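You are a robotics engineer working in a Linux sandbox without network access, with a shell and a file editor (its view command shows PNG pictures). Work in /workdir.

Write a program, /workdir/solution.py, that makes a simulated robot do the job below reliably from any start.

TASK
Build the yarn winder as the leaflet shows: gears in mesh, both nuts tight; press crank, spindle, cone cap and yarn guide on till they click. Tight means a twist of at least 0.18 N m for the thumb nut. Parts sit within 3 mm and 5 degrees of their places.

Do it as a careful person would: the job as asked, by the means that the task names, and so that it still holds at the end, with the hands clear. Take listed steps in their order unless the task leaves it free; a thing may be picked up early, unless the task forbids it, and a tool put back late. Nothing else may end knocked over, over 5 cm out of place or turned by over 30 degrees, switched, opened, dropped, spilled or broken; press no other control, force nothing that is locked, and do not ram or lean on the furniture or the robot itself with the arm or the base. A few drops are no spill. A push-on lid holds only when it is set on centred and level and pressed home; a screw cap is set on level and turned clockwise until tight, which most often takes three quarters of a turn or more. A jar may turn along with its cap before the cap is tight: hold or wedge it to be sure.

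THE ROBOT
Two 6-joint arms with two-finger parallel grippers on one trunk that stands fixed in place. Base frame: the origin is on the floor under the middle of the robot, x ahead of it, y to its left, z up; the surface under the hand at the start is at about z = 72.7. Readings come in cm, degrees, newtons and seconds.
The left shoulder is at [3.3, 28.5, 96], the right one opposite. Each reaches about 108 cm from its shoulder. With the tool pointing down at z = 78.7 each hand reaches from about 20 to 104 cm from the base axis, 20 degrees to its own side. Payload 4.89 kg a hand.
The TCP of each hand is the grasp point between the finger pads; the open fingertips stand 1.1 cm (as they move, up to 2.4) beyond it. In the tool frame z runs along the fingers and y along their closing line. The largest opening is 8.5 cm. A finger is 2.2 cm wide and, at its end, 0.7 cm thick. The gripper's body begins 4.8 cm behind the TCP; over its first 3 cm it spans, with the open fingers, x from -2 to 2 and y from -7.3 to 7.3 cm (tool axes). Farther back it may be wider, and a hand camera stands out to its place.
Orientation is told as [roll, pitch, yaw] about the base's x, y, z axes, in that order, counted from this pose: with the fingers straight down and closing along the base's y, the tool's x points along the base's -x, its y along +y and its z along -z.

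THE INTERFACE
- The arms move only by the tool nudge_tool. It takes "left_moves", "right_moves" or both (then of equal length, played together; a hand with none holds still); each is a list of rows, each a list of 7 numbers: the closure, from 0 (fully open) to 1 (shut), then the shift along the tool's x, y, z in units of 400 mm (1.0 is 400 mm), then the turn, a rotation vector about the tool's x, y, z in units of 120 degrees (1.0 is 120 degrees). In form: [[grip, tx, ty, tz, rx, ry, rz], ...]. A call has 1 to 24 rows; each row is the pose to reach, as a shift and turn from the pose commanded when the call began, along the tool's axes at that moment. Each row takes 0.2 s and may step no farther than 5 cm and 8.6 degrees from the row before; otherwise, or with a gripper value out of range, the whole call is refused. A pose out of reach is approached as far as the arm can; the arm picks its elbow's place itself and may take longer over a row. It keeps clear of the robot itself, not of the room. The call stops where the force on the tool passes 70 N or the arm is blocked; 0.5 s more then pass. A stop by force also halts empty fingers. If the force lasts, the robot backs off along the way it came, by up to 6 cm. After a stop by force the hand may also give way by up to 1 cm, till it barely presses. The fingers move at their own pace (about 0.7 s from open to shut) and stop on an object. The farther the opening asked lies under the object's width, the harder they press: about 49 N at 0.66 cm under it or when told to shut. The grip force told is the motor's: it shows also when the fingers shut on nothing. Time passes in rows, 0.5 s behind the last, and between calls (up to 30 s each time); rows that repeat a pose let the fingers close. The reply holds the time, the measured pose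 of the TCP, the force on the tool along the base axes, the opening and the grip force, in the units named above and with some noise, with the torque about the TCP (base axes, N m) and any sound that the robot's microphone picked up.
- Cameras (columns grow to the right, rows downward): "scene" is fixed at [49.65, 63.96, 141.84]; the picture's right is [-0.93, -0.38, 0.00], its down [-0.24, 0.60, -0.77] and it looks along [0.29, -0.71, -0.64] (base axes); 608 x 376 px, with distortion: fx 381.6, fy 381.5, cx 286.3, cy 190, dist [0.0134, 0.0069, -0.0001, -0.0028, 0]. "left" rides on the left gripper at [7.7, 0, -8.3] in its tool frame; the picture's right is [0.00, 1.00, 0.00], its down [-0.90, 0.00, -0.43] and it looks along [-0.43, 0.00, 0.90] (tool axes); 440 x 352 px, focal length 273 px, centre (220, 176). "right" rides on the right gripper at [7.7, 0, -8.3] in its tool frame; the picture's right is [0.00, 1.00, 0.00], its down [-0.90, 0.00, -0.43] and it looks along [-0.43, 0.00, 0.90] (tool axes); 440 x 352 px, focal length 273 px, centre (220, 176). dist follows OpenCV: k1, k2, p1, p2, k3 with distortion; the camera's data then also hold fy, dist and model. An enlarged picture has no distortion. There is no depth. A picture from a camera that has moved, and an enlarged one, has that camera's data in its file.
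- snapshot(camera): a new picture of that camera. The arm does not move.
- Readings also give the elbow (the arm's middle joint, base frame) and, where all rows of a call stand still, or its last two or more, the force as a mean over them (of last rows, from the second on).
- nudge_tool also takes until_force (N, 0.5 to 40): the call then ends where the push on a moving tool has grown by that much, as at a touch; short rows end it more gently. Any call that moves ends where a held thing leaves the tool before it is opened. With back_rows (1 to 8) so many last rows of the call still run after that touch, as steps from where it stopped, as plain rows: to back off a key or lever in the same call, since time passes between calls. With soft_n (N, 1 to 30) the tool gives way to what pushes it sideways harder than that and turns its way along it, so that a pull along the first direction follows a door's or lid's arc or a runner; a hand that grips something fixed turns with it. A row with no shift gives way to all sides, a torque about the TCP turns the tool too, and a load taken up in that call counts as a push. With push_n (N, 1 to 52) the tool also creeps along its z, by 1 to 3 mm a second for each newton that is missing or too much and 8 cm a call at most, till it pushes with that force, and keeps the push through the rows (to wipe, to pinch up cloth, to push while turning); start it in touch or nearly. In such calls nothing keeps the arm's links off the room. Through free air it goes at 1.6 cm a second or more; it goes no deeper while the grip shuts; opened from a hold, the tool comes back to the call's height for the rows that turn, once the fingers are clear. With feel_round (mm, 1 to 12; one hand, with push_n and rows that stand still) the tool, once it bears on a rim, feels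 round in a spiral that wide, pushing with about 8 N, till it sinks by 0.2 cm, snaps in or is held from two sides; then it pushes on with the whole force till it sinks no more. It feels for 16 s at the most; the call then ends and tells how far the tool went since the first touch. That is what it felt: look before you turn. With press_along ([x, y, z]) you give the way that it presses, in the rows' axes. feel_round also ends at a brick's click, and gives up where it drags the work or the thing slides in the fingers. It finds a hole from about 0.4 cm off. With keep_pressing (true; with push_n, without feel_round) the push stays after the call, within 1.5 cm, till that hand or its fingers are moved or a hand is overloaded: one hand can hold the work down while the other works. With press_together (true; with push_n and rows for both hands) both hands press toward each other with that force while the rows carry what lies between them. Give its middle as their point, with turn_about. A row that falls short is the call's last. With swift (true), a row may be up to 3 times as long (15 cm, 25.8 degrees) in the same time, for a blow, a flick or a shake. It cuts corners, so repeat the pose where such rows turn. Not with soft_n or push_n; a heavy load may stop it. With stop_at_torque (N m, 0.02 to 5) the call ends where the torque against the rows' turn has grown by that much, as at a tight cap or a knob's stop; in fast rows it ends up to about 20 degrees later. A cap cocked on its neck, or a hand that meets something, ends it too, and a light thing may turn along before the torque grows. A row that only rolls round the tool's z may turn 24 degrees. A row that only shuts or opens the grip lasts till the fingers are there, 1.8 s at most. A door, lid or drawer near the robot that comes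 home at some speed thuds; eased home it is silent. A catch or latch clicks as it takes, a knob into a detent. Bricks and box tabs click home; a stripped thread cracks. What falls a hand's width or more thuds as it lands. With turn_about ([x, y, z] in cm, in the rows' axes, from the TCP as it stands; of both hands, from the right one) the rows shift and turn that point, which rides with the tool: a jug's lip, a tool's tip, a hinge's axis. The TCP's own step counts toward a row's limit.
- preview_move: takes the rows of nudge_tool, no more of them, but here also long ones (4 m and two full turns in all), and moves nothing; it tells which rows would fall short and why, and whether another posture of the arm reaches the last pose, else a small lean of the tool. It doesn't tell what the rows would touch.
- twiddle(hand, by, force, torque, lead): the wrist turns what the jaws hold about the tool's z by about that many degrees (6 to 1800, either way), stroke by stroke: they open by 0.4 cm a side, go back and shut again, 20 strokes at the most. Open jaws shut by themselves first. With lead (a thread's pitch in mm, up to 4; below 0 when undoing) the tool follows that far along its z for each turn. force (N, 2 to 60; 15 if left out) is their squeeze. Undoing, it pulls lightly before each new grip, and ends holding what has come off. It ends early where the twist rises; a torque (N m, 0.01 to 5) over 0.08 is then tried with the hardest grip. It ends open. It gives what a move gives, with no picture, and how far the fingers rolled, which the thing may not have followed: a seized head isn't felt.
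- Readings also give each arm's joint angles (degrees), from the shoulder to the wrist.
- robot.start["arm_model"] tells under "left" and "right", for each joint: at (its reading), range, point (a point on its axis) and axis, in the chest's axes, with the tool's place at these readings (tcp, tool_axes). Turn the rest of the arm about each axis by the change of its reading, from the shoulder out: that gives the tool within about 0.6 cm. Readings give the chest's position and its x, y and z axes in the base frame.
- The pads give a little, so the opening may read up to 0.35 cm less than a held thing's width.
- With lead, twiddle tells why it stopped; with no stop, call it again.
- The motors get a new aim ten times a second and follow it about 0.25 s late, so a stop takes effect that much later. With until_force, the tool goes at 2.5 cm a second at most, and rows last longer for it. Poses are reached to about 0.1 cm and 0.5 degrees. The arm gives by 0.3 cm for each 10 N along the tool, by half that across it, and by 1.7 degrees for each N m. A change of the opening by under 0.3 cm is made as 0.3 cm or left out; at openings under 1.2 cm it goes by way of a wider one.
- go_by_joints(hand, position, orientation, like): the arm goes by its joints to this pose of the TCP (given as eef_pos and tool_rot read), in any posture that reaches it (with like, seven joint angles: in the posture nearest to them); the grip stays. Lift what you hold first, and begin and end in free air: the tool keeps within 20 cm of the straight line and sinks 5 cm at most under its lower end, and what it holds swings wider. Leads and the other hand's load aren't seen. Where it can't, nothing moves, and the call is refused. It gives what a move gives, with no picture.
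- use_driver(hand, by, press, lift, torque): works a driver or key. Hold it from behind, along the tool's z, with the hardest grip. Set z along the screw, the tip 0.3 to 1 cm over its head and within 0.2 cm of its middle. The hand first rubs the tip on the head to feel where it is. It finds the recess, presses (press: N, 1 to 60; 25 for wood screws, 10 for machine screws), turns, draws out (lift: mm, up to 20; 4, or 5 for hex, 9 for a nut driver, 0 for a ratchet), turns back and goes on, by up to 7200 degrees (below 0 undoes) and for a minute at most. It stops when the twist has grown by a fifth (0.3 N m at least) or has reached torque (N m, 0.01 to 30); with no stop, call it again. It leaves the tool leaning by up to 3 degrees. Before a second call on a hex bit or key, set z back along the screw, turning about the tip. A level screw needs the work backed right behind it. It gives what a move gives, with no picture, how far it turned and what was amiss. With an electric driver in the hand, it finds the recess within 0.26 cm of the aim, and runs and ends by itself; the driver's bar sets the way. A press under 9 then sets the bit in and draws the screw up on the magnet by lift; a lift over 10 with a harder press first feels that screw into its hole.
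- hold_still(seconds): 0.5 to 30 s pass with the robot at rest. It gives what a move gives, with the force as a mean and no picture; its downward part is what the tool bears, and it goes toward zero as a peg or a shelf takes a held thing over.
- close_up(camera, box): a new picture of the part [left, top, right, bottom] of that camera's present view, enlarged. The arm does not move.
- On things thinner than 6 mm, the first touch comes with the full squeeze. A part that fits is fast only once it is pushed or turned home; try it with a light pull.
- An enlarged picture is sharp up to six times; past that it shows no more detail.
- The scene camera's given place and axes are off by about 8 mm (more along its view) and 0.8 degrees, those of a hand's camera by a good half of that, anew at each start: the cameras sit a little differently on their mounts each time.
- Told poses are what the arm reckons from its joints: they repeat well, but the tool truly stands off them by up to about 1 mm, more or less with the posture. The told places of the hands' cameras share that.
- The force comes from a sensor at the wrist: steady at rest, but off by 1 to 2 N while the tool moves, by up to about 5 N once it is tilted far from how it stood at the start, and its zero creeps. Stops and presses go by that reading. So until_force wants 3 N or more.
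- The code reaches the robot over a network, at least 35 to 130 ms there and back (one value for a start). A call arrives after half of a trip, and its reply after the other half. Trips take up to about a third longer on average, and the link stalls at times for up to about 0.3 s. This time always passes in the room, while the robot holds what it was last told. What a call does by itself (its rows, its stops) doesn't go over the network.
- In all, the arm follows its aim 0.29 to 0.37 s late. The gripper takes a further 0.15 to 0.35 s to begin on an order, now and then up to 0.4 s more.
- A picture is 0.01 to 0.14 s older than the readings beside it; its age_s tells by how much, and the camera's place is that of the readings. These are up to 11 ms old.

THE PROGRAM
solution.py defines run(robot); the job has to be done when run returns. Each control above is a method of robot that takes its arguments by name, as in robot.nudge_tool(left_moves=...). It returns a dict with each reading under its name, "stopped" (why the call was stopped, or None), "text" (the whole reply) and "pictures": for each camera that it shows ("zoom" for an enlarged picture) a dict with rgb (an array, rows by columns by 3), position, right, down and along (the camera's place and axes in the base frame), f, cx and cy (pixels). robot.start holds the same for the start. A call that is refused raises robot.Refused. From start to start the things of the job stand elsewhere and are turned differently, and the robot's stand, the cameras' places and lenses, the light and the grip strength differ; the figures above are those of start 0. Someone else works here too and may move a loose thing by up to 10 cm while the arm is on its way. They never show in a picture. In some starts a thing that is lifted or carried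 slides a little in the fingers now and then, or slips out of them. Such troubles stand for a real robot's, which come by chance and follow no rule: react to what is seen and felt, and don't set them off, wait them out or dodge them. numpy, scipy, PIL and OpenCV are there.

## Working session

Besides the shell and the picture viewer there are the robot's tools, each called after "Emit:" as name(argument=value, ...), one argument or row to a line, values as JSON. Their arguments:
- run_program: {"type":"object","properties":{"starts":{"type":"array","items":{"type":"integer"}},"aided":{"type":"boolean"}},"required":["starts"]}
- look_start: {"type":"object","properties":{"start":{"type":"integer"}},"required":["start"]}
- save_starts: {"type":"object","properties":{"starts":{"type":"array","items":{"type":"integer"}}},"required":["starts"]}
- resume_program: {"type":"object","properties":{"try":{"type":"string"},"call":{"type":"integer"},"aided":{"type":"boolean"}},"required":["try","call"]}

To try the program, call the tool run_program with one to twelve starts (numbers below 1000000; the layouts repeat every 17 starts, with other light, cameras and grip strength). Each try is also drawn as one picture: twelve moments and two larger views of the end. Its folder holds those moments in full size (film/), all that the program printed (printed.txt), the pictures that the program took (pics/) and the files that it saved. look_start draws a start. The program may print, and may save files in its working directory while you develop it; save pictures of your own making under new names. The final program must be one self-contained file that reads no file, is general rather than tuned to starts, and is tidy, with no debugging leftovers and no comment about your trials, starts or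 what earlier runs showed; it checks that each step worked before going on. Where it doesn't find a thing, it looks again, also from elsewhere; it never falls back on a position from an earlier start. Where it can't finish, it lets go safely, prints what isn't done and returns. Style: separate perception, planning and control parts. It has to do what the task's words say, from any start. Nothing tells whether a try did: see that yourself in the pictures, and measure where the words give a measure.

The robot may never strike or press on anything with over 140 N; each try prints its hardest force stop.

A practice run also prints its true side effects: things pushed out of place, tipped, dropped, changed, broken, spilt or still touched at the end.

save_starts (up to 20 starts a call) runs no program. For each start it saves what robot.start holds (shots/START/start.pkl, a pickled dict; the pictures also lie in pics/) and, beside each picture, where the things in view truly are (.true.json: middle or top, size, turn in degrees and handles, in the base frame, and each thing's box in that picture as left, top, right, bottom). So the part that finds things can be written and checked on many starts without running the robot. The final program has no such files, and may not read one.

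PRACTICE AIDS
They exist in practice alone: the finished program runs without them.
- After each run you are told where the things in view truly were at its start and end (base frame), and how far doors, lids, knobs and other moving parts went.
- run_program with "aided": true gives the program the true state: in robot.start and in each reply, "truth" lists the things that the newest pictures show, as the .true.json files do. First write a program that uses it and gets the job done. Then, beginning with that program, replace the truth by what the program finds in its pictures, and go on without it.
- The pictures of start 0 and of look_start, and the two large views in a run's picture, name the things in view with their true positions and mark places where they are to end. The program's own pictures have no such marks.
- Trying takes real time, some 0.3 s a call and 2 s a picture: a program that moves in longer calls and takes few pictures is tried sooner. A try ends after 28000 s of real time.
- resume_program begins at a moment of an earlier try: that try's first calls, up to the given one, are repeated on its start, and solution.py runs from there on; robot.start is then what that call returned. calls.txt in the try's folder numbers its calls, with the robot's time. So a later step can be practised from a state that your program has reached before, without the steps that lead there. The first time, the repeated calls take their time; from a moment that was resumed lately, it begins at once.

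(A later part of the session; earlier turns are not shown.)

```bash
cd /workdir && cat src/50_arm.py
```

```text
# ---------------------------------------------------------------------------
# Control: one arm
# ---------------------------------------------------------------------------

PINCH = 0.66
HARDEST_PRESS = 54.0
THREAD_PITCH = 0.125
TIGHT = 0.26


class Load:
    """A part in the fingers: its pose in the tool's frame, and how it is held."""

    def __init__(self, part, inside, move):
        self.part, self.inside = part, inside
        self.width, self.play, self.contact = move.width, move.play, move.contact


class Arm:
    """An arm with its gripper, its camera and its latest readings."""

    def __init__(self, robot, side):
        self.robot, self.side = robot, side
        self.mount, self.balance = CAMERA_MOUNT, 1.0
        self.load, self.sounds = None, ""
        self.read(robot.start)
        self.asked, self.free_force = self.opening, self.force

    def read(self, reply):
        angles = reply[self.side + "_tool_rot"]
        self.tool = pose(reply[self.side + "_eef_pos"],
                         Rotation.from_euler("xyz", angles, degrees=True).as_matrix() @ downward(0))
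        self.force = np.array(reply[self.side + "_wrist_force"], float)
        self.opening = reply[self.side + "_opening"]
        self.squeeze = reply[self.side + "_grasp_force"]
        self.stopped = reply.get("stopped")
        self.sounds += str(reply.get("heard") or "")

    @property
    def push(self):
        """The force of what the hand touches."""
        return self.force - self.free_force

    @property
    def holds(self):
        return self.squeeze > 6 and self.opening > self.asked + 0.03

    @property
    def clicked(self):
        return "snap" in self.sounds or "click" in self.sounds

    def play(self, poses, openings=None, **options):
        """Runs through tool poses, a row each; tells why it was stopped, if it was."""
        openings = [self.asked] * len(poses) if openings is None else openings
        for first in range(0, len(poses), 24):
            rows, back = [], inverse(self.tool)
            for tool, opening in zip(poses[first:first + 24], openings[first:]):
                motion = motion_of(back @ tool)
                rows.append(np.r_[np.clip(1 - opening / FULL_OPENING, 0, 1), motion[:3] / 40,
                                  np.degrees(motion[3:]) / 120].tolist())
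            try:
                self.read(self.robot.nudge_tool(**{self.side + "_moves": rows}, **options))
            except self.robot.Refused as refusal:
                raise Trouble(f"a move was refused: {refusal}") from refusal
            self.asked = opening
            if self.load and not self.holds:
                raise Trouble(f"the {self.load.part.name} has left the fingers")
            if self.stopped:
                break
        return self.stopped

    def glide(self, goal, step, **options):
        return self.play(straight_way(self.side, self.tool, goal, step), **options)

    def rest(self):
        """Lets the arm come to rest in free air."""
        self.read(self.robot.hold_still(seconds=0.5))
        self.free_force = self.force

    def settle(self, goal):
        """Takes up the last bit by which a pose was missed."""
        for _ in range(3):
            miss = motion_of(inverse(goal) @ self.tool)
            if length(miss[:3]) < 0.05 and length(miss[3:]) < np.radians(0.4):
                return
            self.glide(goal, 1.0)

    def set_jaws(self, opening):
        self.play([self.tool], [opening])

    def release(self):
        load, self.load = self.load, None
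        self.set_jaws(load.width + load.play)

    def lower(self, depth, force=7):
        """Goes straight down; tells whether it met something."""
        return bool(self.glide(shifted(self.tool, -depth * Z), 0.2, until_force=force))

    def yield_to(self, force):
        """How far the arm gives under a force."""
        along = self.tool[:3, 2]
        return 0.015 * (force + (force @ along) * along)

    def ease(self):
        """Gives way until the hand barely presses."""
        for _ in range(4):
            if length(self.push) < 3:
                return
            self.glide(shifted(self.tool, self.yield_to(self.push)), 1.0)

    def feel_for_hole(self):
        """Feels round in a spiral, pushing lightly down, till the held part sinks."""
        self.play([self.tool], push_n=9, feel_round=4, press_along=(-self.tool[2, :3]).tolist())

    def wiggle(self, point, angle):
        """Turns the held part about the upright through a point."""
        self.glide(turned_about(self.tool, point, turn(Z, angle)), 1.0)

    def press(self, depth):
        """Pushes straight down, ever harder, till something clicks or `depth` is used up."""
        lowest = self.tool[2, 3] - depth
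        for _ in range(30):
            if self.clicked or self.push[2] > HARDEST_PRESS or self.tool[2, 3] < lowest:
                break
            if self.play([shifted(self.tool, self.yield_to(self.push * [0.7, 0.7, 0] - 8 * Z))]):
                break
        self.ease()
        return self.clicked

    def roll_to(self, roll, place, sink=0.0, **options):
        """Turns the upright hand about its axis, which stays over a place."""
        start = posture(self.side, self.tool)[1]
        share = np.linspace(0, 1, 2 + int(abs(roll - start) / 23))[1:]
        self.settle(tool_poses(self.side, place, -Z, [start])[0])
        return self.play([self.tool @ pose(sink * part * Z, turn(Z, (roll - start) * part))
                          for part in share], **options)

    def run_nut_down(self, place, arc, width, turns):
        """Turns a nut stroke by stroke; tells whether it began to resist within `turns`."""
        first, last = arc
        for _ in range(int(turns * 360 / (last - first)) + 1):
            self.roll_to(first, place)
            self.set_jaws(width - 0.25)
            if not self.holds:
                raise Trouble("the nut is not between the fingers")
            resists = self.roll_to(last, place, THREAD_PITCH * (last - first) / 360, stop_at_torque=0.12)
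            self.set_jaws(width + 0.55)
            if resists:
                return True
        return False

    def tighten_nut(self):
        """Twists a nut home; tells whether the torque for a tight nut was reached."""
        self.read(self.robot.twiddle(hand=self.side, by=45, lead=10 * THREAD_PITCH, torque=TIGHT))
        self.asked = self.opening
        return "torque asked" in (self.stopped or "")

    def view_of(self, picture, screens):
        screens = [(hand_shape(self.opening), self.tool), *screens]
        return View(picture, self.tool @ self.mount, screens, self.balance)

    def snapshot(self):
        return self.view_of(self.robot.snapshot(camera=self.side)["pictures"][self.side], [])

    def close_up(self, point, span, screens=()):
        """An enlarged picture, `span` cm wide, round a point."""
        local = carry(inverse(self.tool @ self.mount), point)
        scale = FOCAL / max(local[2], 1)
        half = PICTURE_SIZE / 2 * np.clip(span * scale / PICTURE_SIZE[0], 0.168, 0.995)
        middle = np.clip(local[:2] * scale + PICTURE_SIZE / 2, half, PICTURE_SIZE - half)
        box = np.r_[middle - half, middle + half].tolist()
        reply = self.robot.close_up(camera=self.side, box=box)
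        return self.view_of(reply["pictures"]["zoom"], screens)
```

```bash
cd /workdir && cat src/60_job.py
```

```text
# ---------------------------------------------------------------------------
# Control: moving about and looking
# ---------------------------------------------------------------------------

SURVEY_SPOTS = [(-29, -12), (-29, 6), (29, 6), (29, -12), (0, -14), (0, 8), (-42, -2), (42, -2),
                (-18, -3), (18, -3), (-36, 16), (36, 16)]


class Scout:
    """Moves the hands about the table and keeps the scene up to date from their cameras."""

    def __init__(self, robot):
        self.arms = {side: Arm(robot, side) for side in SHOULDER}
        self.first_views = [View(robot.start["pictures"][side]) for side in SHOULDER]
        self.scene = None
        self.base_seen = {}

    def travel(self, arm, goal):
        way = plan_way(self.scene, arm.side, arm.tool, goal, arm.opening, arm.load)
        if arm.play(way) or length(arm.tool[:3, 3] - goal[:3, 3]) > 1.5:
            raise Trouble(f"the {arm.side} hand fell short: {arm.stopped}")

    def park(self, side):
        if length(self.arms[side].tool[:3, 3] - PARKED[side][:3, 3]) > 2:
            self.travel(self.arms[side], PARKED[side])

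    def use(self, side):
        """One arm, with the other out of its way."""
        self.park(other(side))
        return self.arms[side]

    def look_at(self, point, distance, side=None, slant=14):
        """Brings a hand's camera over a point and gives that arm."""
        def effort(side):
            return length(point - SHOULDER[side]) + 0.2 * length(point - self.arms[side].tool[:3, 3])

        arm = self.use(side or min(SHOULDER, key=effort))
        if not arm.load and arm.asked < FULL_OPENING:
            arm.set_jaws(FULL_OPENING)
        self.travel(arm, plan_look(self.scene, arm.side, point, distance, slant))
        arm.rest()
        return arm

    def screens(self):
        return self.scene.fixtures + [(Group(self.scene.built), self.scene.winder)]

    def find_board(self):
        board, score = guess_winder(self.first_views)
        self.scene = Scene(board)
        if score < 0.5:
            views = [self.look_at(np.array([x, y, TABLE_HEIGHT]), 50).snapshot()
                     for y in (35, 0, -35) for x in (62, 85)]
            board, score = guess_winder(views + self.first_views)
            self.scene = Scene(board)
        if score < 0.4:
            raise Trouble("the board is not in sight")

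    def calibrate(self, side):
        """Finds how a hand's camera sits on its mount, from where it sees the finger pads."""
        outward = -1 if side == "left" else 1
        trials = []
        for x, y in ((24, -10), (30, -16), (20, -20), (5, -23), (27, -3)):
            arm = self.look_at(carry(self.scene.board, [outward * x, y, 0]), 27, side)
            arm.balance = white_balance(arm.snapshot())
            pads = [[0.4, sign * (arm.opening / 2 + 0.4), fingertip(arm.opening) - 1.2] for sign in (-1, 1)]
            trials.append(fit_pads(arm.opening, arm.tool, [arm.close_up(pad, 6) for pad in carry(arm.tool, pads)]))
            if trials[-1].support > 0.7:
                break
        arm.mount = inverse(max(trials, key=lambda fit: fit.support).frame) @ CAMERA_MOUNT

    def locate_base(self, side):
        """Finds where the base stands, as one arm reckons it."""
        scene, built = self.scene, Group(self.scene.built)
        first = 0 if self.base_seen else 1
        for distance, doubt, spin in [(26, 0, 0), (28, 3, 2), (36, 5, 6), (48, 13, 30)][first:]:
            frame = scene.winder
            if doubt:
                middle = carry(frame, 3 * Z)
                view = self.look_at(middle, distance, side).close_up(middle, 32 + 2 * doubt)
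                frame = fit_near(built, frame, view, doubt, spin, (-1, 0, 1)).frame
            arm = self.look_at(carry(frame, 3 * Z), 26, side)
            views = [arm.close_up(carry(frame, [x, 0, 3]), 21) for x in (-7, 7)]
            fit = fit_edges(built, frame, views, 0.4, STANDING)
            if fit.support > 0.55:
                self.note_base(side, fit.frame)
                return
        raise Trouble("the base is not in sight")

    def note_base(self, side, frame):
        """Takes a new pose of the base; if it has moved, the other arm has to look anew."""
        ends = [[-12, 0, 0], [12, 0, 0]]
        if np.abs(carry(frame, ends) - carry(self.base_seen.get(side, frame), ends)).max() > 0.15:
            self.base_seen = {}
        self.scene.winder = self.base_seen[side] = frame

    def get_ready(self):
        """Finds the base, readies both cameras and takes stock of the parts."""
        self.find_board()
        for side in SHOULDER:
            self.calibrate(side)
            self.locate_base(side)
            self.scene.board = self.scene.winder
        self.find_holders()
        self.search(list(dict.fromkeys(step.part for step in STEPS)))

    def find_holders(self):
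        """Looks for the plate on its rails and the yarn guide in its block."""
        scene = self.scene
        for part, sought, holder, place in HOLDERS:
            frame = scene.board @ pose(place)
            middle = carry(frame, sought.middle)
            view = self.look_at(middle, 30).close_up(middle, 1.2 * sought.size + 4)
            fit = fit_near(sought.shape, frame, view, 1.0, 0)
            score = agreement(sought, fit.frame, view)
            if score > POSSIBLE:
                scene.note(Thing(part, fit.frame, max(score, SURE)))
            scene.fixtures.append((holder, frame))

    def search(self, parts, near=None):
        """Looks about for those of the parts that are lacking, first round a point."""
        scene = self.scene
        spots = list(carry(scene.board, [(x, y, 0) for x, y in SURVEY_SPOTS]))
        rounds = [(spot, 3, SURE) for spot in spots[:4]] + [(spot, 8, LIKELY) for spot in spots[4:] + spots[:4]]
        if near is not None:
            rounds = [(np.r_[near[:2], scene.board[2, 3]], 4, LIKELY)] + sorted(
                rounds[:4], key=lambda entry: length(entry[0] - near)) + rounds[4:]
        for spot, depth, least in rounds:
            lacking = [part for part in parts if scene.lacking(part, least - 0.05) > 0]
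            if lacking:
                self.survey(spot, lacking, depth)

    def survey(self, spot, parts, depth):
        """Looks for parts from high over a spot, at up to `depth` places for each."""
        scene, arm = self.scene, self.look_at(spot, 40)
        view, yaw = arm.snapshot(), bearing(scene.board[:3, 0])
        area = searched_area(view, scene.board)
        known = [(thing.part, thing.frame) for thing in scene.loose if thing.score > SURE]
        for part, frame in known + [(part, scene.winder @ place) for part, place in scene.seated]:
            area &= view.silhouette(part.shape, frame) == 0
        hints = [(strength, part, pixel) for part in parts
                 for strength, pixel in blobs(view, part, view.scale_at(spot), area, depth)]
        doubtful = []
        for _, part, pixel in sorted(hints, key=lambda hint: -hint[0]):
            if scene.lacking(part, SURE) <= 0 or not area[pixel[::-1]]:
                continue
            point = view.on_level(pixel, scene.board[2, 3] + 1)
            close = arm.close_up(point, 1.9 * part.size + 4, self.screens())
            fit = recognise(part, close, point, scene.floor_at(point), yaw)[0]
            if fit.score > SURE:
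                scene.note(Thing(part, fit.frame, fit.score))
                area &= cv2.dilate(view.silhouette(part.shape, fit.frame), np.ones((9, 9))) == 0
            elif fit.score > POSSIBLE:
                doubtful.append((Thing(part, fit.frame, fit.score), close))
        looked_at = []
        for thing, close in sorted(doubtful, key=lambda entry: -entry[0].score):
            taken = [old for old in scene.loose if old.score > SURE]
            taken += [old for old in looked_at if old.part is thing.part]
            if scene.lacking(thing.part, SURE) > 0 and all(length(old.middle - thing.middle) > 1.5 for old in taken):
                looked_at.append(thing)
                arm = self.look_at(thing.middle, 26, arm.side, slant=26)
                sighting = self.examine(thing, [close, self.picture_of(arm, thing)])
                if sighting.score > LIKELY:
                    scene.note(sighting)

    def picture_of(self, arm, thing):
        return arm.close_up(thing.middle, 1.3 * thing.part.size + 3, self.screens())

    def examine(self, thing, views):
        fit = examine(thing.part, thing.frame, views, self.scene.floor_at(thing.middle),
                      bearing(self.scene.board[:3, 0]))
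        return Thing(thing.part, fit.frame, fit.score)


# ---------------------------------------------------------------------------
# Control: the steps of the leaflet
# ---------------------------------------------------------------------------

class Builder(Scout):
    """Puts the parts on, one by one, and checks each before it takes the next."""

    def build(self):
        self.get_ready()
        for step in STEPS:
            self.do_step(step)
            print(f"The {step.part.name} is on.")

    def do_step(self, step):
        scene = self.scene
        scene.mishaps, self.last_seen, redo = [], None, False
        for _ in range(16):
            try:
                thing = self.choose(step)
                if redo or not is_on_seat(scene, thing, step):
                    redo = self.move(thing, step) is None and redo
                    continue
                redo = True
                self.fasten(thing, step)
                scene.loose.remove(thing)
                scene.seated.append((step.part, seated_place(scene, thing, step)))
                return
            except Trouble as trouble:
                print(f"Trying again, as {trouble}.")
                self.recover()
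        raise Trouble(f"the {step.part.name} would not go on")

    def choose(self, step):
        """The loose part for a step that lies nearest to its seat."""
        scene = self.scene
        if scene.lacking(step.part) > 0:
            self.search([step.part], self.last_seen)
        things = [thing for thing in scene.loose if thing.part is step.part]
        if not things:
            raise Lost(f"the {step.part.name} is nowhere in sight")
        return min(things, key=lambda thing: length(thing.middle - seats(scene, step)[0][:3, 3]))

    def move(self, thing, step):
        """Takes a part to its seat, or to a spot where it can be taken better; gives the
        part as it is then seen, or None if it lay otherwise than was thought."""
        move = plan_move(self.scene, thing, step)
        arm = self.use(move.side)
        if move.stage is None and arm.side not in self.base_seen:
            self.locate_base(arm.side)
        if not self.pick(arm, thing, move):
            return None
        if move.stage is None:
            return self.put_on(arm, step)
        return self.set_down(arm, [(move.stage, 0)])

    def pick(self, arm, thing, move):
        """Looks at a part from two sides and, if it lies as planned, lifts it."""
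        scene, part = self.scene, thing.part
        hover = thing.frame @ move.tool @ pose(-HOVER * Z)
        arm.set_jaws(move.width + move.play)
        views = []
        for tool in (plan_peek(scene, arm.side, hover), hover):
            self.travel(arm, tool)
            arm.rest()
            views.append(self.picture_of(arm, thing))
        seen = self.examine(thing, views)
        scene.loose.remove(thing)
        self.last_seen = thing.middle
        if seen.score < POSSIBLE:
            scene.mishaps.append(thing.frame @ move.tool)
            raise Trouble(f"the {part.name} is not where it was seen")
        seen.frame = nearest_likeness(part, seen.frame, thing.frame)
        scene.loose.append(seen)
        grasp = adapt_grasp(part, thing.frame, seen.frame, move)
        change = motion_of(inverse(thing.frame @ move.tool) @ grasp)
        if length(change[:3]) > 1.2 or length(change[3:]) > np.radians(8) or not has_room(scene, move, grasp, seen):
            return False
        self.close_on(arm, grasp, move)
        inside = inverse(arm.tool) @ seen.frame
        inside[1, 3] -= carry(inside, move.contact)[1]
        scene.loose.remove(seen)
        arm.load = Load(part, inside, move)
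        if arm.glide(shifted(arm.tool, 2.5 * Z), 0.5, until_force=30):
            arm.release()
            raise Trouble(f"the {part.name} is stuck")
        return True

    def close_on(self, arm, grasp, move):
        """Goes gently to a grasp and shuts the fingers."""
        near = grasp @ pose(-2 * Z)
        way = straight_way(arm.side, arm.tool, near, 0.5) + straight_way(arm.side, near, grasp, 0.3)
        if not arm.play(way, until_force=6):
            arm.settle(grasp)
        if length(arm.tool[:3, 3] - grasp[:3, 3]) > 0.3:
            self.scene.mishaps.append(grasp)
            raise Trouble("the fingers have met something")
        arm.set_jaws(move.width - PINCH)
        if not arm.holds or abs(arm.opening - move.width + 0.1) > 0.35:
            self.scene.mishaps.append(grasp)
            arm.set_jaws(move.width + move.play)
            raise Trouble("the fingers have not got the part")

    def bring_over(self, arm, goals, height, easy_lean=45):
        """Carries the held part over one of some poses, and looks how it sits in the fingers."""
        load = arm.load
        for _ in range(3):
            goal = plan_put(self.scene, arm.side, arm.tool, load, goals, height, easy_lean)
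            self.travel(arm, shifted(goal @ inverse(load.inside), height * Z))
            arm.rest()
            if not self.check_grip(arm):
                break
        return goal

    def check_grip(self, arm):
        """Measures the held part's pose; tells whether it has slid."""
        load = arm.load
        frame = arm.tool @ load.inside
        self.last_seen = frame[:3, 3]
        view = arm.close_up(carry(frame, load.part.middle), 1.1 * load.part.size + 1.5, self.screens())
        grip = pose(carry(frame, load.contact), arm.tool[:3, :3])
        frame, has_slid = fit_held(load.part, frame, grip, view)
        load.inside = inverse(arm.tool) @ frame
        return has_slid

    def draw_back(self, arm):
        arm.glide(arm.tool @ pose(-HOVER * Z), 1.5)
        arm.rest()

    def set_down(self, arm, spots):
        """Sets the held part down on the board."""
        part = arm.load.part
        goals = [(spun(spot, spin), toll) for spot, toll in spots
                 for spin in range(0, 360, 10 if part.round else 360)]
        goal = self.bring_over(arm, goals, 2.0)
        tool = goal @ inverse(arm.load.inside)
        arm.glide(shifted(tool, Z), 0.5, until_force=5)
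        arm.lower(1.7, 4)
        thing = Thing(part, shifted(goal, (arm.tool[:3, 3] - tool[:3, 3]) * [1, 1, 0]), SURE)
        arm.release()
        self.scene.loose.append(thing)
        self.draw_back(arm)
        return thing

    def aim(self, arm, step, goal):
        """A seat's pose, corrected by a look at the winder past the held part."""
        scene, load = self.scene, arm.load
        view = arm.close_up(carry(goal, 0.5 * step.travel * Z), 24, [(load.part.shape, arm.tool @ load.inside)])
        fit = fit_edges(Group(scene.built), scene.winder, [view], 0.25, (0.1, 0.1, 0.01, 0.01, 0.01, 0.2))
        if fit.support < 0.4 and fit.count > 50:
            self.base_seen.pop(arm.side)
            raise Trouble("the base is not where it was seen")
        goal = fit.frame @ inverse(scene.winder) @ goal
        scene.winder = fit.frame
        return goal

    def put_on(self, arm, step):
        """Puts the held part on its seat, presses it if it has to click, and looks at it."""
        scene, part = self.scene, step.part
        scene.winder = self.base_seen[arm.side]
        goals = [(seat, 0) for seat in seats(scene, step)]
        for _ in range(3):
            goal = self.bring_over(arm, goals, step.travel + 2, 1.2 * easy_seat_lean(part))
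            goal = self.aim(arm, step, goal)
            tool = goal @ inverse(arm.load.inside)
            if self.thread_on(arm, step, goal, tool):
                break
            arm.glide(shifted(tool, (step.travel + 2) * Z), 0.5)
        else:
            raise Trouble(f"the {part.name} does not find its place")
        clicked = part.fixing == "click" and arm.press(arm.tool[2, 3] - tool[2, 3] + 0.3)
        arm.ease()
        held = arm.tool @ arm.load.inside
        arm.release()
        self.draw_back(arm)
        goal = spun(goal, bearing((inverse(goal) @ held)[:3, 0]))
        thing = self.check_seat(arm, step, goal)
        thing.clicked = clicked
        return thing

    def thread_on(self, arm, step, goal, tool):
        """Lowers the held part along its post or into its socket; tells whether it is on."""
        entry = shifted(tool, (step.travel + 0.4) * Z)
        arm.sounds = ""
        arm.glide(entry, 0.5)
        arm.settle(entry)
        wiggles = iter(np.array([0.2, -0.4, 0.6, -0.8]) * step.part.period)
        for _ in range(5):
            arm.lower(arm.tool[2, 3] - tool[2, 3] + 0.35)
            left = arm.tool[2, 3] - tool[2, 3]
            if left < (1.3 if step.part is NUT else 0.3):
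                return True
            if step.part in MESHES_WITH and abs(left - 1.2) < 0.3:
                arm.wiggle(goal[:3, 3], next(wiggles, 0))
            else:
                arm.feel_for_hole()
        return left < step.travel - 2 and step.part not in MESHES_WITH

    def check_seat(self, arm, step, goal):
        """Looks where a part that was put on has come to rest."""
        part = step.part
        view = arm.close_up(carry(goal, part.middle), 1.3 * part.size + 3, self.screens())
        fit = fit_on_post(part, goal, step.travel, view)
        if fit.support < 0.4:
            raise Trouble(f"the {part.name} is not seen on its place")
        self.scene.loose.append(Thing(part, fit.frame, SURE))
        return self.scene.loose[-1]

    def fasten(self, thing, step):
        if step.part.fixing == "screw":
            self.screw_down(thing, step)
        elif step.part.fixing == "click" and not thing.clicked:
            self.press_from_above(thing, step)

    def reach_down(self, thing, place, opening):
        """Brings an upright hand gently to a place at a part; gives the arm and its free arc."""
        side, arc = plan_upright(self.scene, place, opening, thing,
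                                 {side: arm.tool for side, arm in self.arms.items()})
        arm = self.use(side)
        tool = tool_poses(side, place, -Z, [np.mean(arc)])[0]
        arm.set_jaws(opening)
        self.travel(arm, shifted(tool, HOVER * Z))
        arm.rest()
        if arm.glide(tool, 0.4, until_force=7):
            raise Trouble("the fingers have met something")
        return arm, arc

    def screw_down(self, thing, step):
        """Runs a nut down its stud, tightens it, and looks that it sits on the plate."""
        width, seat = NUT.handles[0].widths[0], seats(self.scene, step)[0]
        place = carry(seat, (0.45 + fingertip(width)) * Z)
        arm, arc = self.reach_down(thing, place, width + 0.55)
        for _ in range(5):
            if not arm.run_nut_down(place, arc, width, 10):
                raise Trouble("the nut does not take its thread")
            arm.roll_to(np.mean(arc) - 15, place)
            if arm.tighten_nut():
                break
        else:
            raise Trouble("the nut does not get tight")
        self.draw_back(arm)
        self.scene.loose.remove(thing)
        thing.frame = self.check_seat(arm, step, seat).frame
        self.scene.loose[-1] = thing
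        if thing.frame[2, 3] - seat[2, 3] > 0.25:
            raise Trouble("the nut is tight but not down")

    def press_from_above(self, thing, step):
        """Presses a part home with the fingertips."""
        height, opening = PRESS_POINTS[step.part]
        arm, _ = self.reach_down(thing, carry(thing.frame, (height + fingertip(opening) + 0.7) * Z), opening)
        arm.sounds = ""
        clicked = arm.lower(1.8) and arm.press(0.8)
        self.draw_back(arm)
        if not clicked:
            raise Trouble(f"the {step.part.name} did not click")

    def recover(self):
        """Brings the hands out of whatever went wrong; a part still held is set down."""
        for arm in self.arms.values():
            if arm.load and not arm.holds:
                self.last_seen = arm.tool[:3, 3]
                arm.release()
            if arm.load:
                self.set_down(arm, list(stages(self.scene, arm.load.part)))
            elif np.min(self.scene.room(arm.side, arm.tool[None], arm.opening)) < 2.5:
                self.draw_back(arm)


def run(robot):
    builder = Builder(robot)
    try:
        builder.build()
    except (Trouble, Lost) as trouble:
        done = len(builder.scene.seated)
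        print(f"Giving up, as {trouble}. Not on yet: {', '.join(step.part.name for step in STEPS[done:])}.")
    for side in SHOULDER:
        builder.park(side)
```

```bash
cd /workdir && cat src/40_plan.py
```

```text
# ---------------------------------------------------------------------------
# Planning: room for the hand, and ways through it
# ---------------------------------------------------------------------------

HOVER = 8.0
JAW_PLAYS = (1.2, 0.5)
PARKED = {"left": pose([42, 52, 103], downward(0)), "right": pose([42, -52, 103], downward(0))}
PARKED_ARM = Shape().box([-8, -12, -45], [40, 12, 2], edges=False)
FINGER_BALLS = 50


def other(side):
    return "right" if side == "left" else "left"


@lru_cache(maxsize=None)
def hand_balls(opening):
    """Balls that fill the hand, the fingers' first: x, y, z and radius in the tool's frame."""
    inner, tip, wide = opening / 2, fingertip(opening) + 0.1, opening / FULL_OPENING
    half = [(x, inner + 0.35, tip - back, 0.37) for x in (-0.75, 0, 0.75)
            for back in (0.37, 1.1, 1.9, 2.7, 3.5)]
    half += [(x, inner + y, tip, 0) for x in (-1.1, 1.1) for y in (0, 0.7)]
    half += [(x, inner + 0.85, tip - back, 0.47) for x in (-0.4, 0.4) for back in (1.2, 2.3, 3.4)]
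    knuckle, elbow = np.array([inner + 2, tip - 4.8]), np.array([5.6 + 0.7 * wide, -6.5 - 2.1 * wide])
    half += [(x, *at, 1) for x in (-0.9, 0.9)
             for at in (knuckle - [1, 0], knuckle, (knuckle + elbow) / 2, elbow, (0.7, -5.8))]
    balls = [(x, side * y, z, radius) for x, y, z, radius in half for side in (-1, 1)]
    balls += [(0, y, -8, 2.2) for y in (-2.4, 0, 2.4)] + [(0, 0, z, 4.4) for z in range(-29, -12, 4)]
    return np.array(balls + [(-4.3, 0, -10, 2), (8.05, 0, -10, 2.4), (5, 0, -11.5, 2)])


def arm_balls(side, tools, openings):
    """The centres and radii of the balls that fill the hand and wrist at tool poses."""
    kinds, index = np.unique(np.round(openings * np.ones(len(tools)), 1), return_inverse=True)
    balls = np.array([hand_balls(min(opening, FULL_OPENING)) for opening in [*kinds, 0]])[index]
    centres = balls[..., :3] @ tools[:, :3, :3].transpose(0, 2, 1) + tools[:, None, :3, 3]
    _, joint, forearm = wrist_link(side, tools[:, :3, 3], tools[:, :3, 2])
    wrist = np.stack([joint, (joint + forearm) / 2, forearm], axis=1)
    return np.hstack([centres, wrist]), np.hstack([balls[..., 3], np.full((len(tools), 3), 5.5)])


class Thing:
    """A loose part, where it lies and how sure that is."""

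    def __init__(self, part, frame, score):
        self.part, self.frame, self.score = part, frame, score
        self.clicked = False

    @property
    def middle(self):
        return carry(self.frame, self.part.middle)

    def distance(self, points):
        return self.part.shape.distance(carry(inverse(self.frame), points))


class Scene:
    """What is known to stand on the table."""

    def __init__(self, board):
        self.board = self.winder = board
        self.loose, self.seated, self.fixtures, self.mishaps = [], [], [], []

    @property
    def built(self):
        """The base and what has been put on it, in the winder frame."""
        return [(BASE.shape, np.eye(4))] + [(part.shape, place) for part, place in self.seated]

    def floor_at(self, point):
        """The height of the top that a part near this point would lie on."""
        if np.all(np.abs(carry(inverse(self.winder), point)[:2]) < [13.8, 5.5]):
            return self.winder[2, 3] + DECK
        beside = off_board(carry(inverse(self.board), point)) > 0.5
        return self.board[2, 3] - BOARD_THICKNESS * beside

    def lacking(self, part, least=0.0):
        """How many more of a part are needed than have been seen with some certainty."""
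        needed = sum(step.part is part for step in STEPS[len(self.seated):])
        return needed - sum(thing.part is part and thing.score >= least for thing in self.loose)

    def note(self, thing):
        """Adds a sighting; of those that overlap or are one too many, the surer stay."""
        sightings, self.loose = self.loose + [thing], []
        for new in sorted(sightings, key=lambda sighting: -sighting.score):
            core = (carry(new.frame, new.part.shape.skin) + new.middle) / 2
            if self.lacking(new.part) > 0 and all(np.mean(old.distance(core) < 0.2) < 0.3
                                                  for old in self.loose):
                self.loose.append(new)

    def gaps(self, centres, radii=0.0, without=None, floor=True):
        """How far balls are from everything known, up to 8 cm."""
        radii = np.broadcast_to(radii, centres.shape[:-1])
        gaps = np.full(radii.shape, 8.0)
        obstacles = self.fixtures + [(LEAFLET, self.board @ LEAFLET_PLACE)]
        obstacles += [(shape, self.winder @ place) for shape, place in self.built]
        obstacles += [(thing.part.shape, thing.frame) for thing in self.loose if thing is not without]
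        if floor:
            obstacles.append((BOARD, self.board))
            gaps = np.minimum(gaps, centres[..., 2] - radii - self.board[2, 3] + BOARD_THICKNESS)
        for shape, frame in obstacles:
            own = carry(inverse(frame), centres)
            outside = np.maximum(shape.corners.min(axis=0) - own, own - shape.corners.max(axis=0))
            near = outside.max(axis=-1) - radii - 0.5 < gaps
            gaps[near] = np.minimum(gaps[near], shape.distance(own[near]) - radii[near])
        return gaps

    def room(self, side, tools, openings, without=None):
        """At each tool pose, the room round the fingers and round the rest of the hand."""
        centres, radii = arm_balls(side, tools, openings)
        gaps = self.gaps(centres, radii, without)
        idle = PARKED_ARM.distance(carry(inverse(PARKED[other(side)]), centres)) - radii
        return gaps[:, :FINGER_BALLS].min(axis=1), np.minimum(gaps, idle)[:, FINGER_BALLS:].min(axis=1)


def straight_way(side, start, end, step):
    """Tool poses, a row apart, along a line; where that is out of reach it bends inward."""
    rolls = posture(side, np.array([start, end]))[1]
    count = max(1, int(np.ceil(length(end[:3, 3] - start[:3, 3]) / step)))
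    while True:
        pace = np.ones(count)
        pace[[0, -1]] = 0.5 if step > 1 else 1
        share = np.r_[0, np.cumsum(pace)][:, None] / pace.sum()
        places = start[:3, 3] + share * (end[:3, 3] - start[:3, 3])
        alongs = unit(start[:3, 2] + share * (end[:3, 2] - start[:3, 2]))
        for _ in range(3):
            tools = tool_poses(side, places, alongs, rolls[0] + share[:, 0] * np.diff(rolls))
            short = np.maximum(0, 0.2 - posture(side, tools)[0])[:, None]
            outward = (places - SHOULDER[side]) * [1, 1, 0]
            places = places - short * unit(outward) * np.sign(np.linalg.norm(outward, axis=1) - 55)[:, None]
        cosines = ((tools[1:, :3, :3] * tools[:-1, :3, :3]).sum(axis=(1, 2)) - 1) / 2
        strides = np.linalg.norm(np.diff(tools[:, :3, 3], axis=0), axis=1)
        if count > 300 or (cosines.min() > np.cos(np.radians(7.6)) and strides.max() < 1.01 * step):
            return list(tools[1:])
        count += 1 + count // 12


def plan_way(scene, side, start, end, opening, load=None):
    """Tool poses that lead up, across and down, as low as there is room for hand and load."""
    step = 3.0 if load else 4.4
    lowest = max(start[2, 3], end[2, 3])
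    for height in np.arange(lowest, max(lowest, scene.board[2, 3] + 40) + 1, 2.0):
        corners = [shifted(tool, (height - tool[2, 3]) * Z) for tool in (start, end)]
        across = straight_way(side, *corners, step)
        tools = np.array(corners[:1] + straight_way(side, *corners, 1.0))
        room = np.min(scene.room(side, tools, opening))
        if load:
            skin = carry(load.inside, load.part.shape.skin)
            room = min(room, scene.gaps(np.array([carry(tool, skin) for tool in tools])).min())
        if room > min(2.0, 0.5 + 0.15 * len(tools)):
            up = straight_way(side, start, corners[0], step) if height > start[2, 3] + 0.05 else []
            down = straight_way(side, corners[1], end, step) if height > end[2, 3] + 0.05 else []
            return up + across + down + [end]
    raise Trouble("there is no clear way for the hand")


def first_free(scene, side, tools, least):
    """The first of some tool poses that is in reach and has room round it."""
    tools = np.array(tools)
    free = reachable(side, tools) & (np.min(scene.room(side, tools, FULL_OPENING), axis=0) > least)
    if not free.any():
        raise Trouble("there is no place to look from")
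    return tools[np.argmax(free)]


def plan_look(scene, side, point, distance, slant):
    """A tool pose from which the hand's camera sees a point, as nearly from above as can be."""
    tools, hinge = [], heading(bearing(point - SHOULDER[side]) - 90)
    for farther, lean in sorted(itertools.product(range(0, 41, 6), range(0, 51, 10)), key=sum):
        axes = turn(hinge, lean) @ downward(0)
        eye = point - (distance + farther) * (axes @ turn(Y, -slant) @ Z)
        tools.append(pose(eye - axes @ CAMERA_MOUNT[:3, 3], axes))
    return first_free(scene, side, tools, 2.5)


def plan_peek(scene, side, hover):
    """A tool pose beside another, for a second view."""
    shifts = [hover[:3, :3] @ [x, y, -back] for back in (3, 8)
              for x, y in ((0, 7), (0, -7), (-7, 0), (5, 0))]
    return first_free(scene, side, [shifted(hover, shift) for shift in shifts if shift[2] > 0], 2.0)


def plan_upright(scene, place, opening, without, tools):
    """The arm whose upright hand can turn farthest at a place, and the range of its last joint."""
    rolls, arcs = np.arange(-160, 161, 4.0), []
    for side in SHOULDER:
        upright = tool_poses(side, place, -Z, rolls)
        fingers, rest = scene.room(side, upright, opening, without)
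        free = reachable(side, shifted(upright, HOVER * Z), 0.3) & (fingers > 0.22) & (rest > 0.4)
        for is_free, run in itertools.groupby(zip(rolls, free), key=lambda pair: pair[1]):
            run = [roll for roll, _ in run]
            if is_free and len(run) > 2:
                cost = abs(np.mean(run)) / 100 + length(tools[side][:3, 3] - place) - len(run)
                arcs.append((cost, side, (run[0], run[-1])))
    if not arcs:
        raise Trouble("there is no room for an upright hand")
    return min(arcs)[1:]


# ---------------------------------------------------------------------------
# Planning: grasps, and where to set a part down to take it anew
# ---------------------------------------------------------------------------

# Points of a pad, from its middle line and from its tip, that may lie on a handle.
PAD_POINTS = [(0, back) for back in (0.15, 0.3, 0.5, 0.8, 1.2, 1.8)]
PAD_POINTS += [(aside, back) for aside in (-0.65, 0.65) for back in (0.35, 0.55)]
REGRASP_COST = 2.5

Grasps = namedtuple("Grasps", "tools widths contacts costs")
# One pick and put: the arm, its grasp in the part's frame, and the pose to put the part
# down at, which is None for its seat.
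Move = namedtuple("Move", "side tool width play contact stage")


def contact_span(handle, height, aside, back, lean, margin):
    """The heights on a handle that lie on the pad, at least `margin` inside its rim."""
    heights = np.arange(handle.low, handle.high + 0.01, 0.05)
    x = aside - (heights - height) * np.sin(np.radians(lean))
    z = back + (heights - height) * np.cos(np.radians(lean))
    return heights[(np.abs(x) < 1.1 - margin) & (z > margin) & (z < 3.7 - margin)]


def grasps_across(handle, skews):
    """Grasps that close across a handle: the fingertips' pose, width, contact and cost."""
    heights = np.linspace(handle.low, handle.high, 6 if handle.high - handle.low > 4 else 5)[1:-1]
    taken = set()
    for (aside, back), height, lean, skew in itertools.product(
            PAD_POINTS, heights, range(-165, 181, 15), skews):
        firm = contact_span(handle, height, aside, back, lean, 0.22)
        tips = pose(height * Z, turn(X, skew) @ downward(0, lean)) @ pose([-aside, 0, back])
        spacing = 0.1 + 0.1 * (handle.high - handle.low) * (lean != 0)
        kind = (lean, skew, *(tips[:3, 3] / spacing).round())
        if len(firm) >= 6 and not (aside and lean % 180 == 0) and kind not in taken:
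            taken.add(kind)
            width = np.interp(contact_span(handle, height, aside, back, lean, 0),
                              (handle.low, handle.high), handle.widths).max()
            cost = 16 / (len(firm) + 2) + 0.1 * (abs(handle.x) + handle.high - firm.mean())
            yield tips, width, [handle.x, 0, firm.mean()], cost + (skew / 8) ** 2 + 2 * bool(skew)


def grasps_by_faces(thickness):
    """Grasps that close on the two flat ends of a short part."""
    axes = np.column_stack([X, Z, -Y])
    for aside, back in itertools.product((-0.5, 0, 0.5), (-0.3, 0.3)):
        tips = pose(thickness / 2 * Z, axes) @ pose([-aside, 0, back])
        yield tips, thickness, [0, 0, thickness / 2], 1.5 + abs(aside) - back


@lru_cache(maxsize=None)
def grasps_of(part):
    """The ways to hold a part, in its own frame: a row for each, a column for each spin."""
    spins = np.array([spun(np.eye(4), spin) for spin in range(0, 360, 180 if part is PLATE else 20)])
    skews = (0, -8, 8, -16, 16, -24, 24) if part is PLATE else (0,)
    ways = [way for handle in part.handles for way in grasps_across(handle, skews)]
    ways += grasps_by_faces(THICKNESS[part]) if part in THICKNESS else []
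    rows = []
    for tips, width, contact, cost in ways:
        tools = pose(contact[0] * X) @ spins @ tips @ pose(-fingertip(width) * Z)
        balls = hand_balls(round(width + 0.6, 1))
        gaps = part.shape.distance([carry(tool, balls[:, :3]) for tool in tools]) - balls[:, 3]
        fits = (gaps.min(axis=1) > 0.17) & (gaps[:, FINGER_BALLS:].min(axis=1) > 0.27)
        if fits.any():
            rows.append((tools, width, contact, np.where(fits, cost, np.inf)))
    return Grasps(*map(np.array, zip(*rows)))


def reach_costs(side, tools, rise, easy_lean):
    """How awkward each tool pose is for the arm; infinite where it can't get there, draw
    back or rise."""
    lean = np.degrees(np.arccos(np.clip(-tools[:, 2, 2], -1, 1)))
    some = np.flatnonzero(lean < min(63, 4 * easy_lean))
    for back, up in ((0, 0), (HOVER, 0), (0, rise)):
        some = some[reachable(side, shifted(tools[some], up * Z) @ pose(-back * Z))]
    spare, roll = posture(side, tools[some])
    costs = np.full(len(tools), np.inf)
    costs[some] = (lean[some] / easy_lean) ** 2 + 0.8 / spare + (roll / 170) ** 4 + np.abs(roll) / 600
    return costs


def tightness(fingers, rest):
    """What it costs to have so little room round the fingers and the rest of the hand."""
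    costs = 0.1 / np.maximum(fingers, 0.01) + 1.0 / np.maximum(rest, 0.01)
    return np.where((fingers > 0.13) & (rest > 0.4), costs, np.inf)


def room_costs(scene, side, tools, openings, without):
    """How tight each tool pose is. Being low beside the board, where other things lie,
    costs more, and so does a pose at which something has gone wrong before."""
    costs = tightness(*scene.room(side, tools, openings, without))
    centres, radii = arm_balls(side, tools, openings)
    own = carry(inverse(scene.board), centres)
    beside = np.maximum(0, off_board(own) + radii - 2)
    costs += 0.15 * (beside * np.clip(np.minimum(beside + 2, 7) + radii - own[..., 2], 0, 3)).max(axis=1)
    for mishap in scene.mishaps:
        alike = np.abs(tools[:, :3, 1] @ mishap[:3, 1]) * (tools[:, :3, 2] @ mishap[:3, 2])
        costs += 3 * (alike > 0.9) * (np.linalg.norm(tools[:, :3, 3] - mishap[:3, 3], axis=1) < 2)
    return costs


class Station:
    """A pose of a part, with what each grasp of it costs one arm there. Until it is
    checked, only the top under the part counts as being in the way."""

    def __init__(self, side, part, frame, play, floor, toll=0.0, rise=3.0, easy_lean=45):
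        self.side, self.frame, self.toll, self.checked = side, frame, toll, False
        grasps = grasps_of(part)
        tools = frame @ grasps.tools
        self.costs = grasps.costs / 2
        self.costs += reach_costs(side, tools.reshape(-1, 4, 4), rise, easy_lean).reshape(len(tools), -1)
        self.possible = np.nonzero(np.isfinite(self.costs))
        self.tools, self.openings = tools[self.possible], grasps.widths[self.possible[0]] + play
        self.bare_costs = self.costs[self.possible]
        centres, radii = arm_balls(side, self.tools, self.openings)
        gaps = np.split(centres[..., 2] - radii - floor, [FINGER_BALLS], axis=1)
        self.costs[self.possible] += 0.4 + tightness(*(group.min(axis=1) for group in gaps))

    def check(self, scene, without):
        if not self.checked:
            room = room_costs(scene, self.side, self.tools, self.openings, without)
            self.costs[self.possible], self.checked = self.bare_costs + room, True


def seats(scene, step):
    """The poses in which a step's part may sit; gears have to mesh."""
    part, first = step.part, 0.0
    if part in MESHES_WITH:
        mate = MESHES_WITH[part]
        spin = bearing(dict(scene.seated)[mate][:3, 0])
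        first = 180 + part.period * (0.5 - spin / mate.period)
    seat = scene.winder @ pose([step.x, 0, step.height])
    return [spun(seat, first + spin) for spin in np.arange(0, 359, part.period or 10)]


def is_on_seat(scene, thing, step):
    """Whether a part sits on its seat, or as near it as it can before it is fastened."""
    own = inverse(seats(scene, step)[0]) @ thing.frame
    rise = {"slide": 0.25, "click": 0.6, "screw": 1.1}[step.part.fixing]
    return length(own[:2, 3]) < 0.3 and abs(own[2, 3]) < rise and angle_between(own[:3, 2], Z) < 6


def seated_place(scene, thing, step):
    """The pose, in the winder frame, of a part that is on."""
    return spun(pose([step.x, 0, step.height]), bearing((inverse(scene.winder) @ thing.frame)[:3, 0]))


def nearest_likeness(part, frame, like):
    """Of the poses in which a part looks the same, the one nearest to another pose."""
    between = inverse(frame) @ like
    spin = np.degrees(np.arctan2(between[1, 0] - between[0, 1], between[0, 0] + between[1, 1]))
    return spun(frame, spin - wrap(spin, part.period) if part.period else spin)


def adapt_grasp(part, planned, seen, move):
    """The tool pose for a planned grasp, now that the part has been seen from near by."""
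    if part.round and part is not IDLER_GEAR:
        seen = nearest_likeness(SLEEVE, seen, planned)
    return seen @ move.tool


def has_room(scene, move, tool, thing):
    fingers, rest = scene.room(move.side, tool[None], move.width + move.play, thing)
    return reachable(move.side, tool, 0.25) and fingers[0] > 0 and rest[0] > 0.2


def stages(scene, part, without=None):
    """Poses in which a part can be set down on free spots of the board, each with a toll."""
    grid = np.array(list(itertools.product(range(-34, 35, 2), range(-14, 13, 2), [1.0])))
    spots = carry(scene.board, grid)
    room = np.minimum(scene.gaps(spots, without=without, floor=False), -off_board(grid))
    tolls = 8 / np.maximum(room, 0.1) + 0.02 * np.abs(grid[:, 0]) + 0.02 * grid[:, 1]
    if without is not None:
        tolls += 0.01 * np.linalg.norm(spots - without.middle, axis=1)
    ups = [Z] * (part is not GUIDE) + [up for up in part.rests if abs(up[2]) < 0.58]
    for _ in range(5):
        best = np.argmin(tolls)
        if tolls[best] > 4:
            return
        for up in ups:
            for yaw in [0] if part.round and up is Z else range(0, 360, 30):
                axes = scene.board[:3, :3] @ turn(Z, yaw) @ swing(up, Z)
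                frame = pose(spots[best] - axes @ part.middle, axes)
                frame[2, 3] = scene.board[2, 3] - (part.shape.corners @ axes[2]).min() + 0.3 * (up is not Z)
                skin = carry(frame, part.shape.skin)
                if (scene.gaps(skin, without=without, floor=False).min() > 1
                        and off_board(carry(inverse(scene.board), skin)).max() < -1):
                    yield frame, tolls[best] - 1 + (up is not Z)
        tolls[np.linalg.norm(grid - grid[best], axis=1) < 11] = np.inf


def easy_seat_lean(part):
    """The lean of the hand that is still easy when a part is put on."""
    return {NUT: 2.5, GUIDE: 35, PLATE: 30}.get(part, 13)


def cheapest_chain(starts, between, ends, is_round):
    """The cheapest way from a start to an end, by way of up to three stages: its cost,
    the first grasp, and the stations in the order of their use."""
    def best_put(options):
        tables = np.array([(station.costs.min(axis=1, keepdims=True) if is_round else station.costs)
                           + station.toll + rest for station, rest, _ in options])
        return tables.min(axis=0), tables.argmin(axis=0), options

    def best_pick(stations):
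        chains = []
        for station in stations:
            table, choice, options = puts[station.side]
            total = station.costs + table
            grasp = np.unravel_index(np.argmin(total), total.shape)
            put, _, later = options[np.broadcast_to(choice, total.shape)[grasp]]
            chains.append((total[grasp], grasp, [station, put] + later))
        return min(chains, key=lambda chain: chain[0])

    onward = []
    for _ in range(4 if between else 1):
        options = [(end, 0.0, []) for end in ends] + onward
        puts = {side: best_put([option for option in options if option[0].side == side])
                for side in SHOULDER}
        onward = []
        for pair in between:
            cost, _, later = best_pick(pair)
            onward += [(station, cost + REGRASP_COST, later) for station in pair]
    return best_pick(starts)


def plan_move(scene, thing, step, play=JAW_PLAYS[0]):
    """The next move that brings a loose part toward its seat."""
    part, frame, grasps = thing.part, thing.frame, grasps_of(thing.part)
    if part.round and part is not IDLER_GEAR and abs(frame[2, 2]) < 0.99:
        frame = spun(frame, bearing(frame[2]))
    frames = [frame] + [frame @ pose(2 * part.middle, turn(X, 180))] * (part is SLEEVE)
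    board, table = scene.board[2, 3], scene.board[2, 3] - BOARD_THICKNESS
    starts = [Station(side, part, start, play, table) for side in SHOULDER for start in frames]
    off_axis = np.where((grasps.contacts[:, :1] != 0) & (part.fixing == "click"), np.inf, 0)
    ends = [Station(side, part, seats(scene, step)[0], play, board, off_axis, step.travel + 2.5,
                    easy_seat_lean(part)) for side in SHOULDER]
    between = None
    while True:
        cost, grasp, chain = cheapest_chain(starts, between or [], ends, part.round)
        if cost > 9 and between is None:
            between = [[Station(side, part, stage, play, board, toll) for side in SHOULDER]
                       for stage, toll in stages(scene, part, thing)]
        elif np.isinf(cost) and play > JAW_PLAYS[-1]:
            return plan_move(scene, thing, step, JAW_PLAYS[-1])
        elif np.isinf(cost):
            raise Trouble(f"no grasp brings the {part.name} to its place")
        elif all(station.checked for station in chain):
            thing.frame = chain[0].frame
            return Move(chain[0].side, grasps.tools[grasp], grasps.widths[grasp[0]], play,
                        grasps.contacts[grasp[0]], chain[1].frame if len(chain) > 2 else None)
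        else:
            for station in chain:
                station.check(scene, thing)


def plan_put(scene, side, tool, load, goals, rise, easy_lean=45):
    """Of some poses for a held part, each with a toll, the one that is easiest to reach."""
    frames, tolls = map(np.array, zip(*goals))
    tools = frames @ inverse(load.inside)
    openings = np.full(len(tools), load.width + load.play)
    costs = tolls + reach_costs(side, tools, rise, easy_lean)
    some = np.flatnonzero(np.isfinite(costs))
    if len(some):
        costs[some] += room_costs(scene, side, shifted(tools[some], 0.15 * Z), openings[some], None)
    costs += np.abs(posture(side, tools)[1] - posture(side, tool)[1]) / 200
    costs += np.linalg.norm(tools[:, :3, 2] - tool[:3, 2], axis=1) / 2
    if np.isinf(costs.min()):
        raise Trouble(f"the {load.part.name} can't be put there as it is held")
    return frames[np.argmin(costs)]
```

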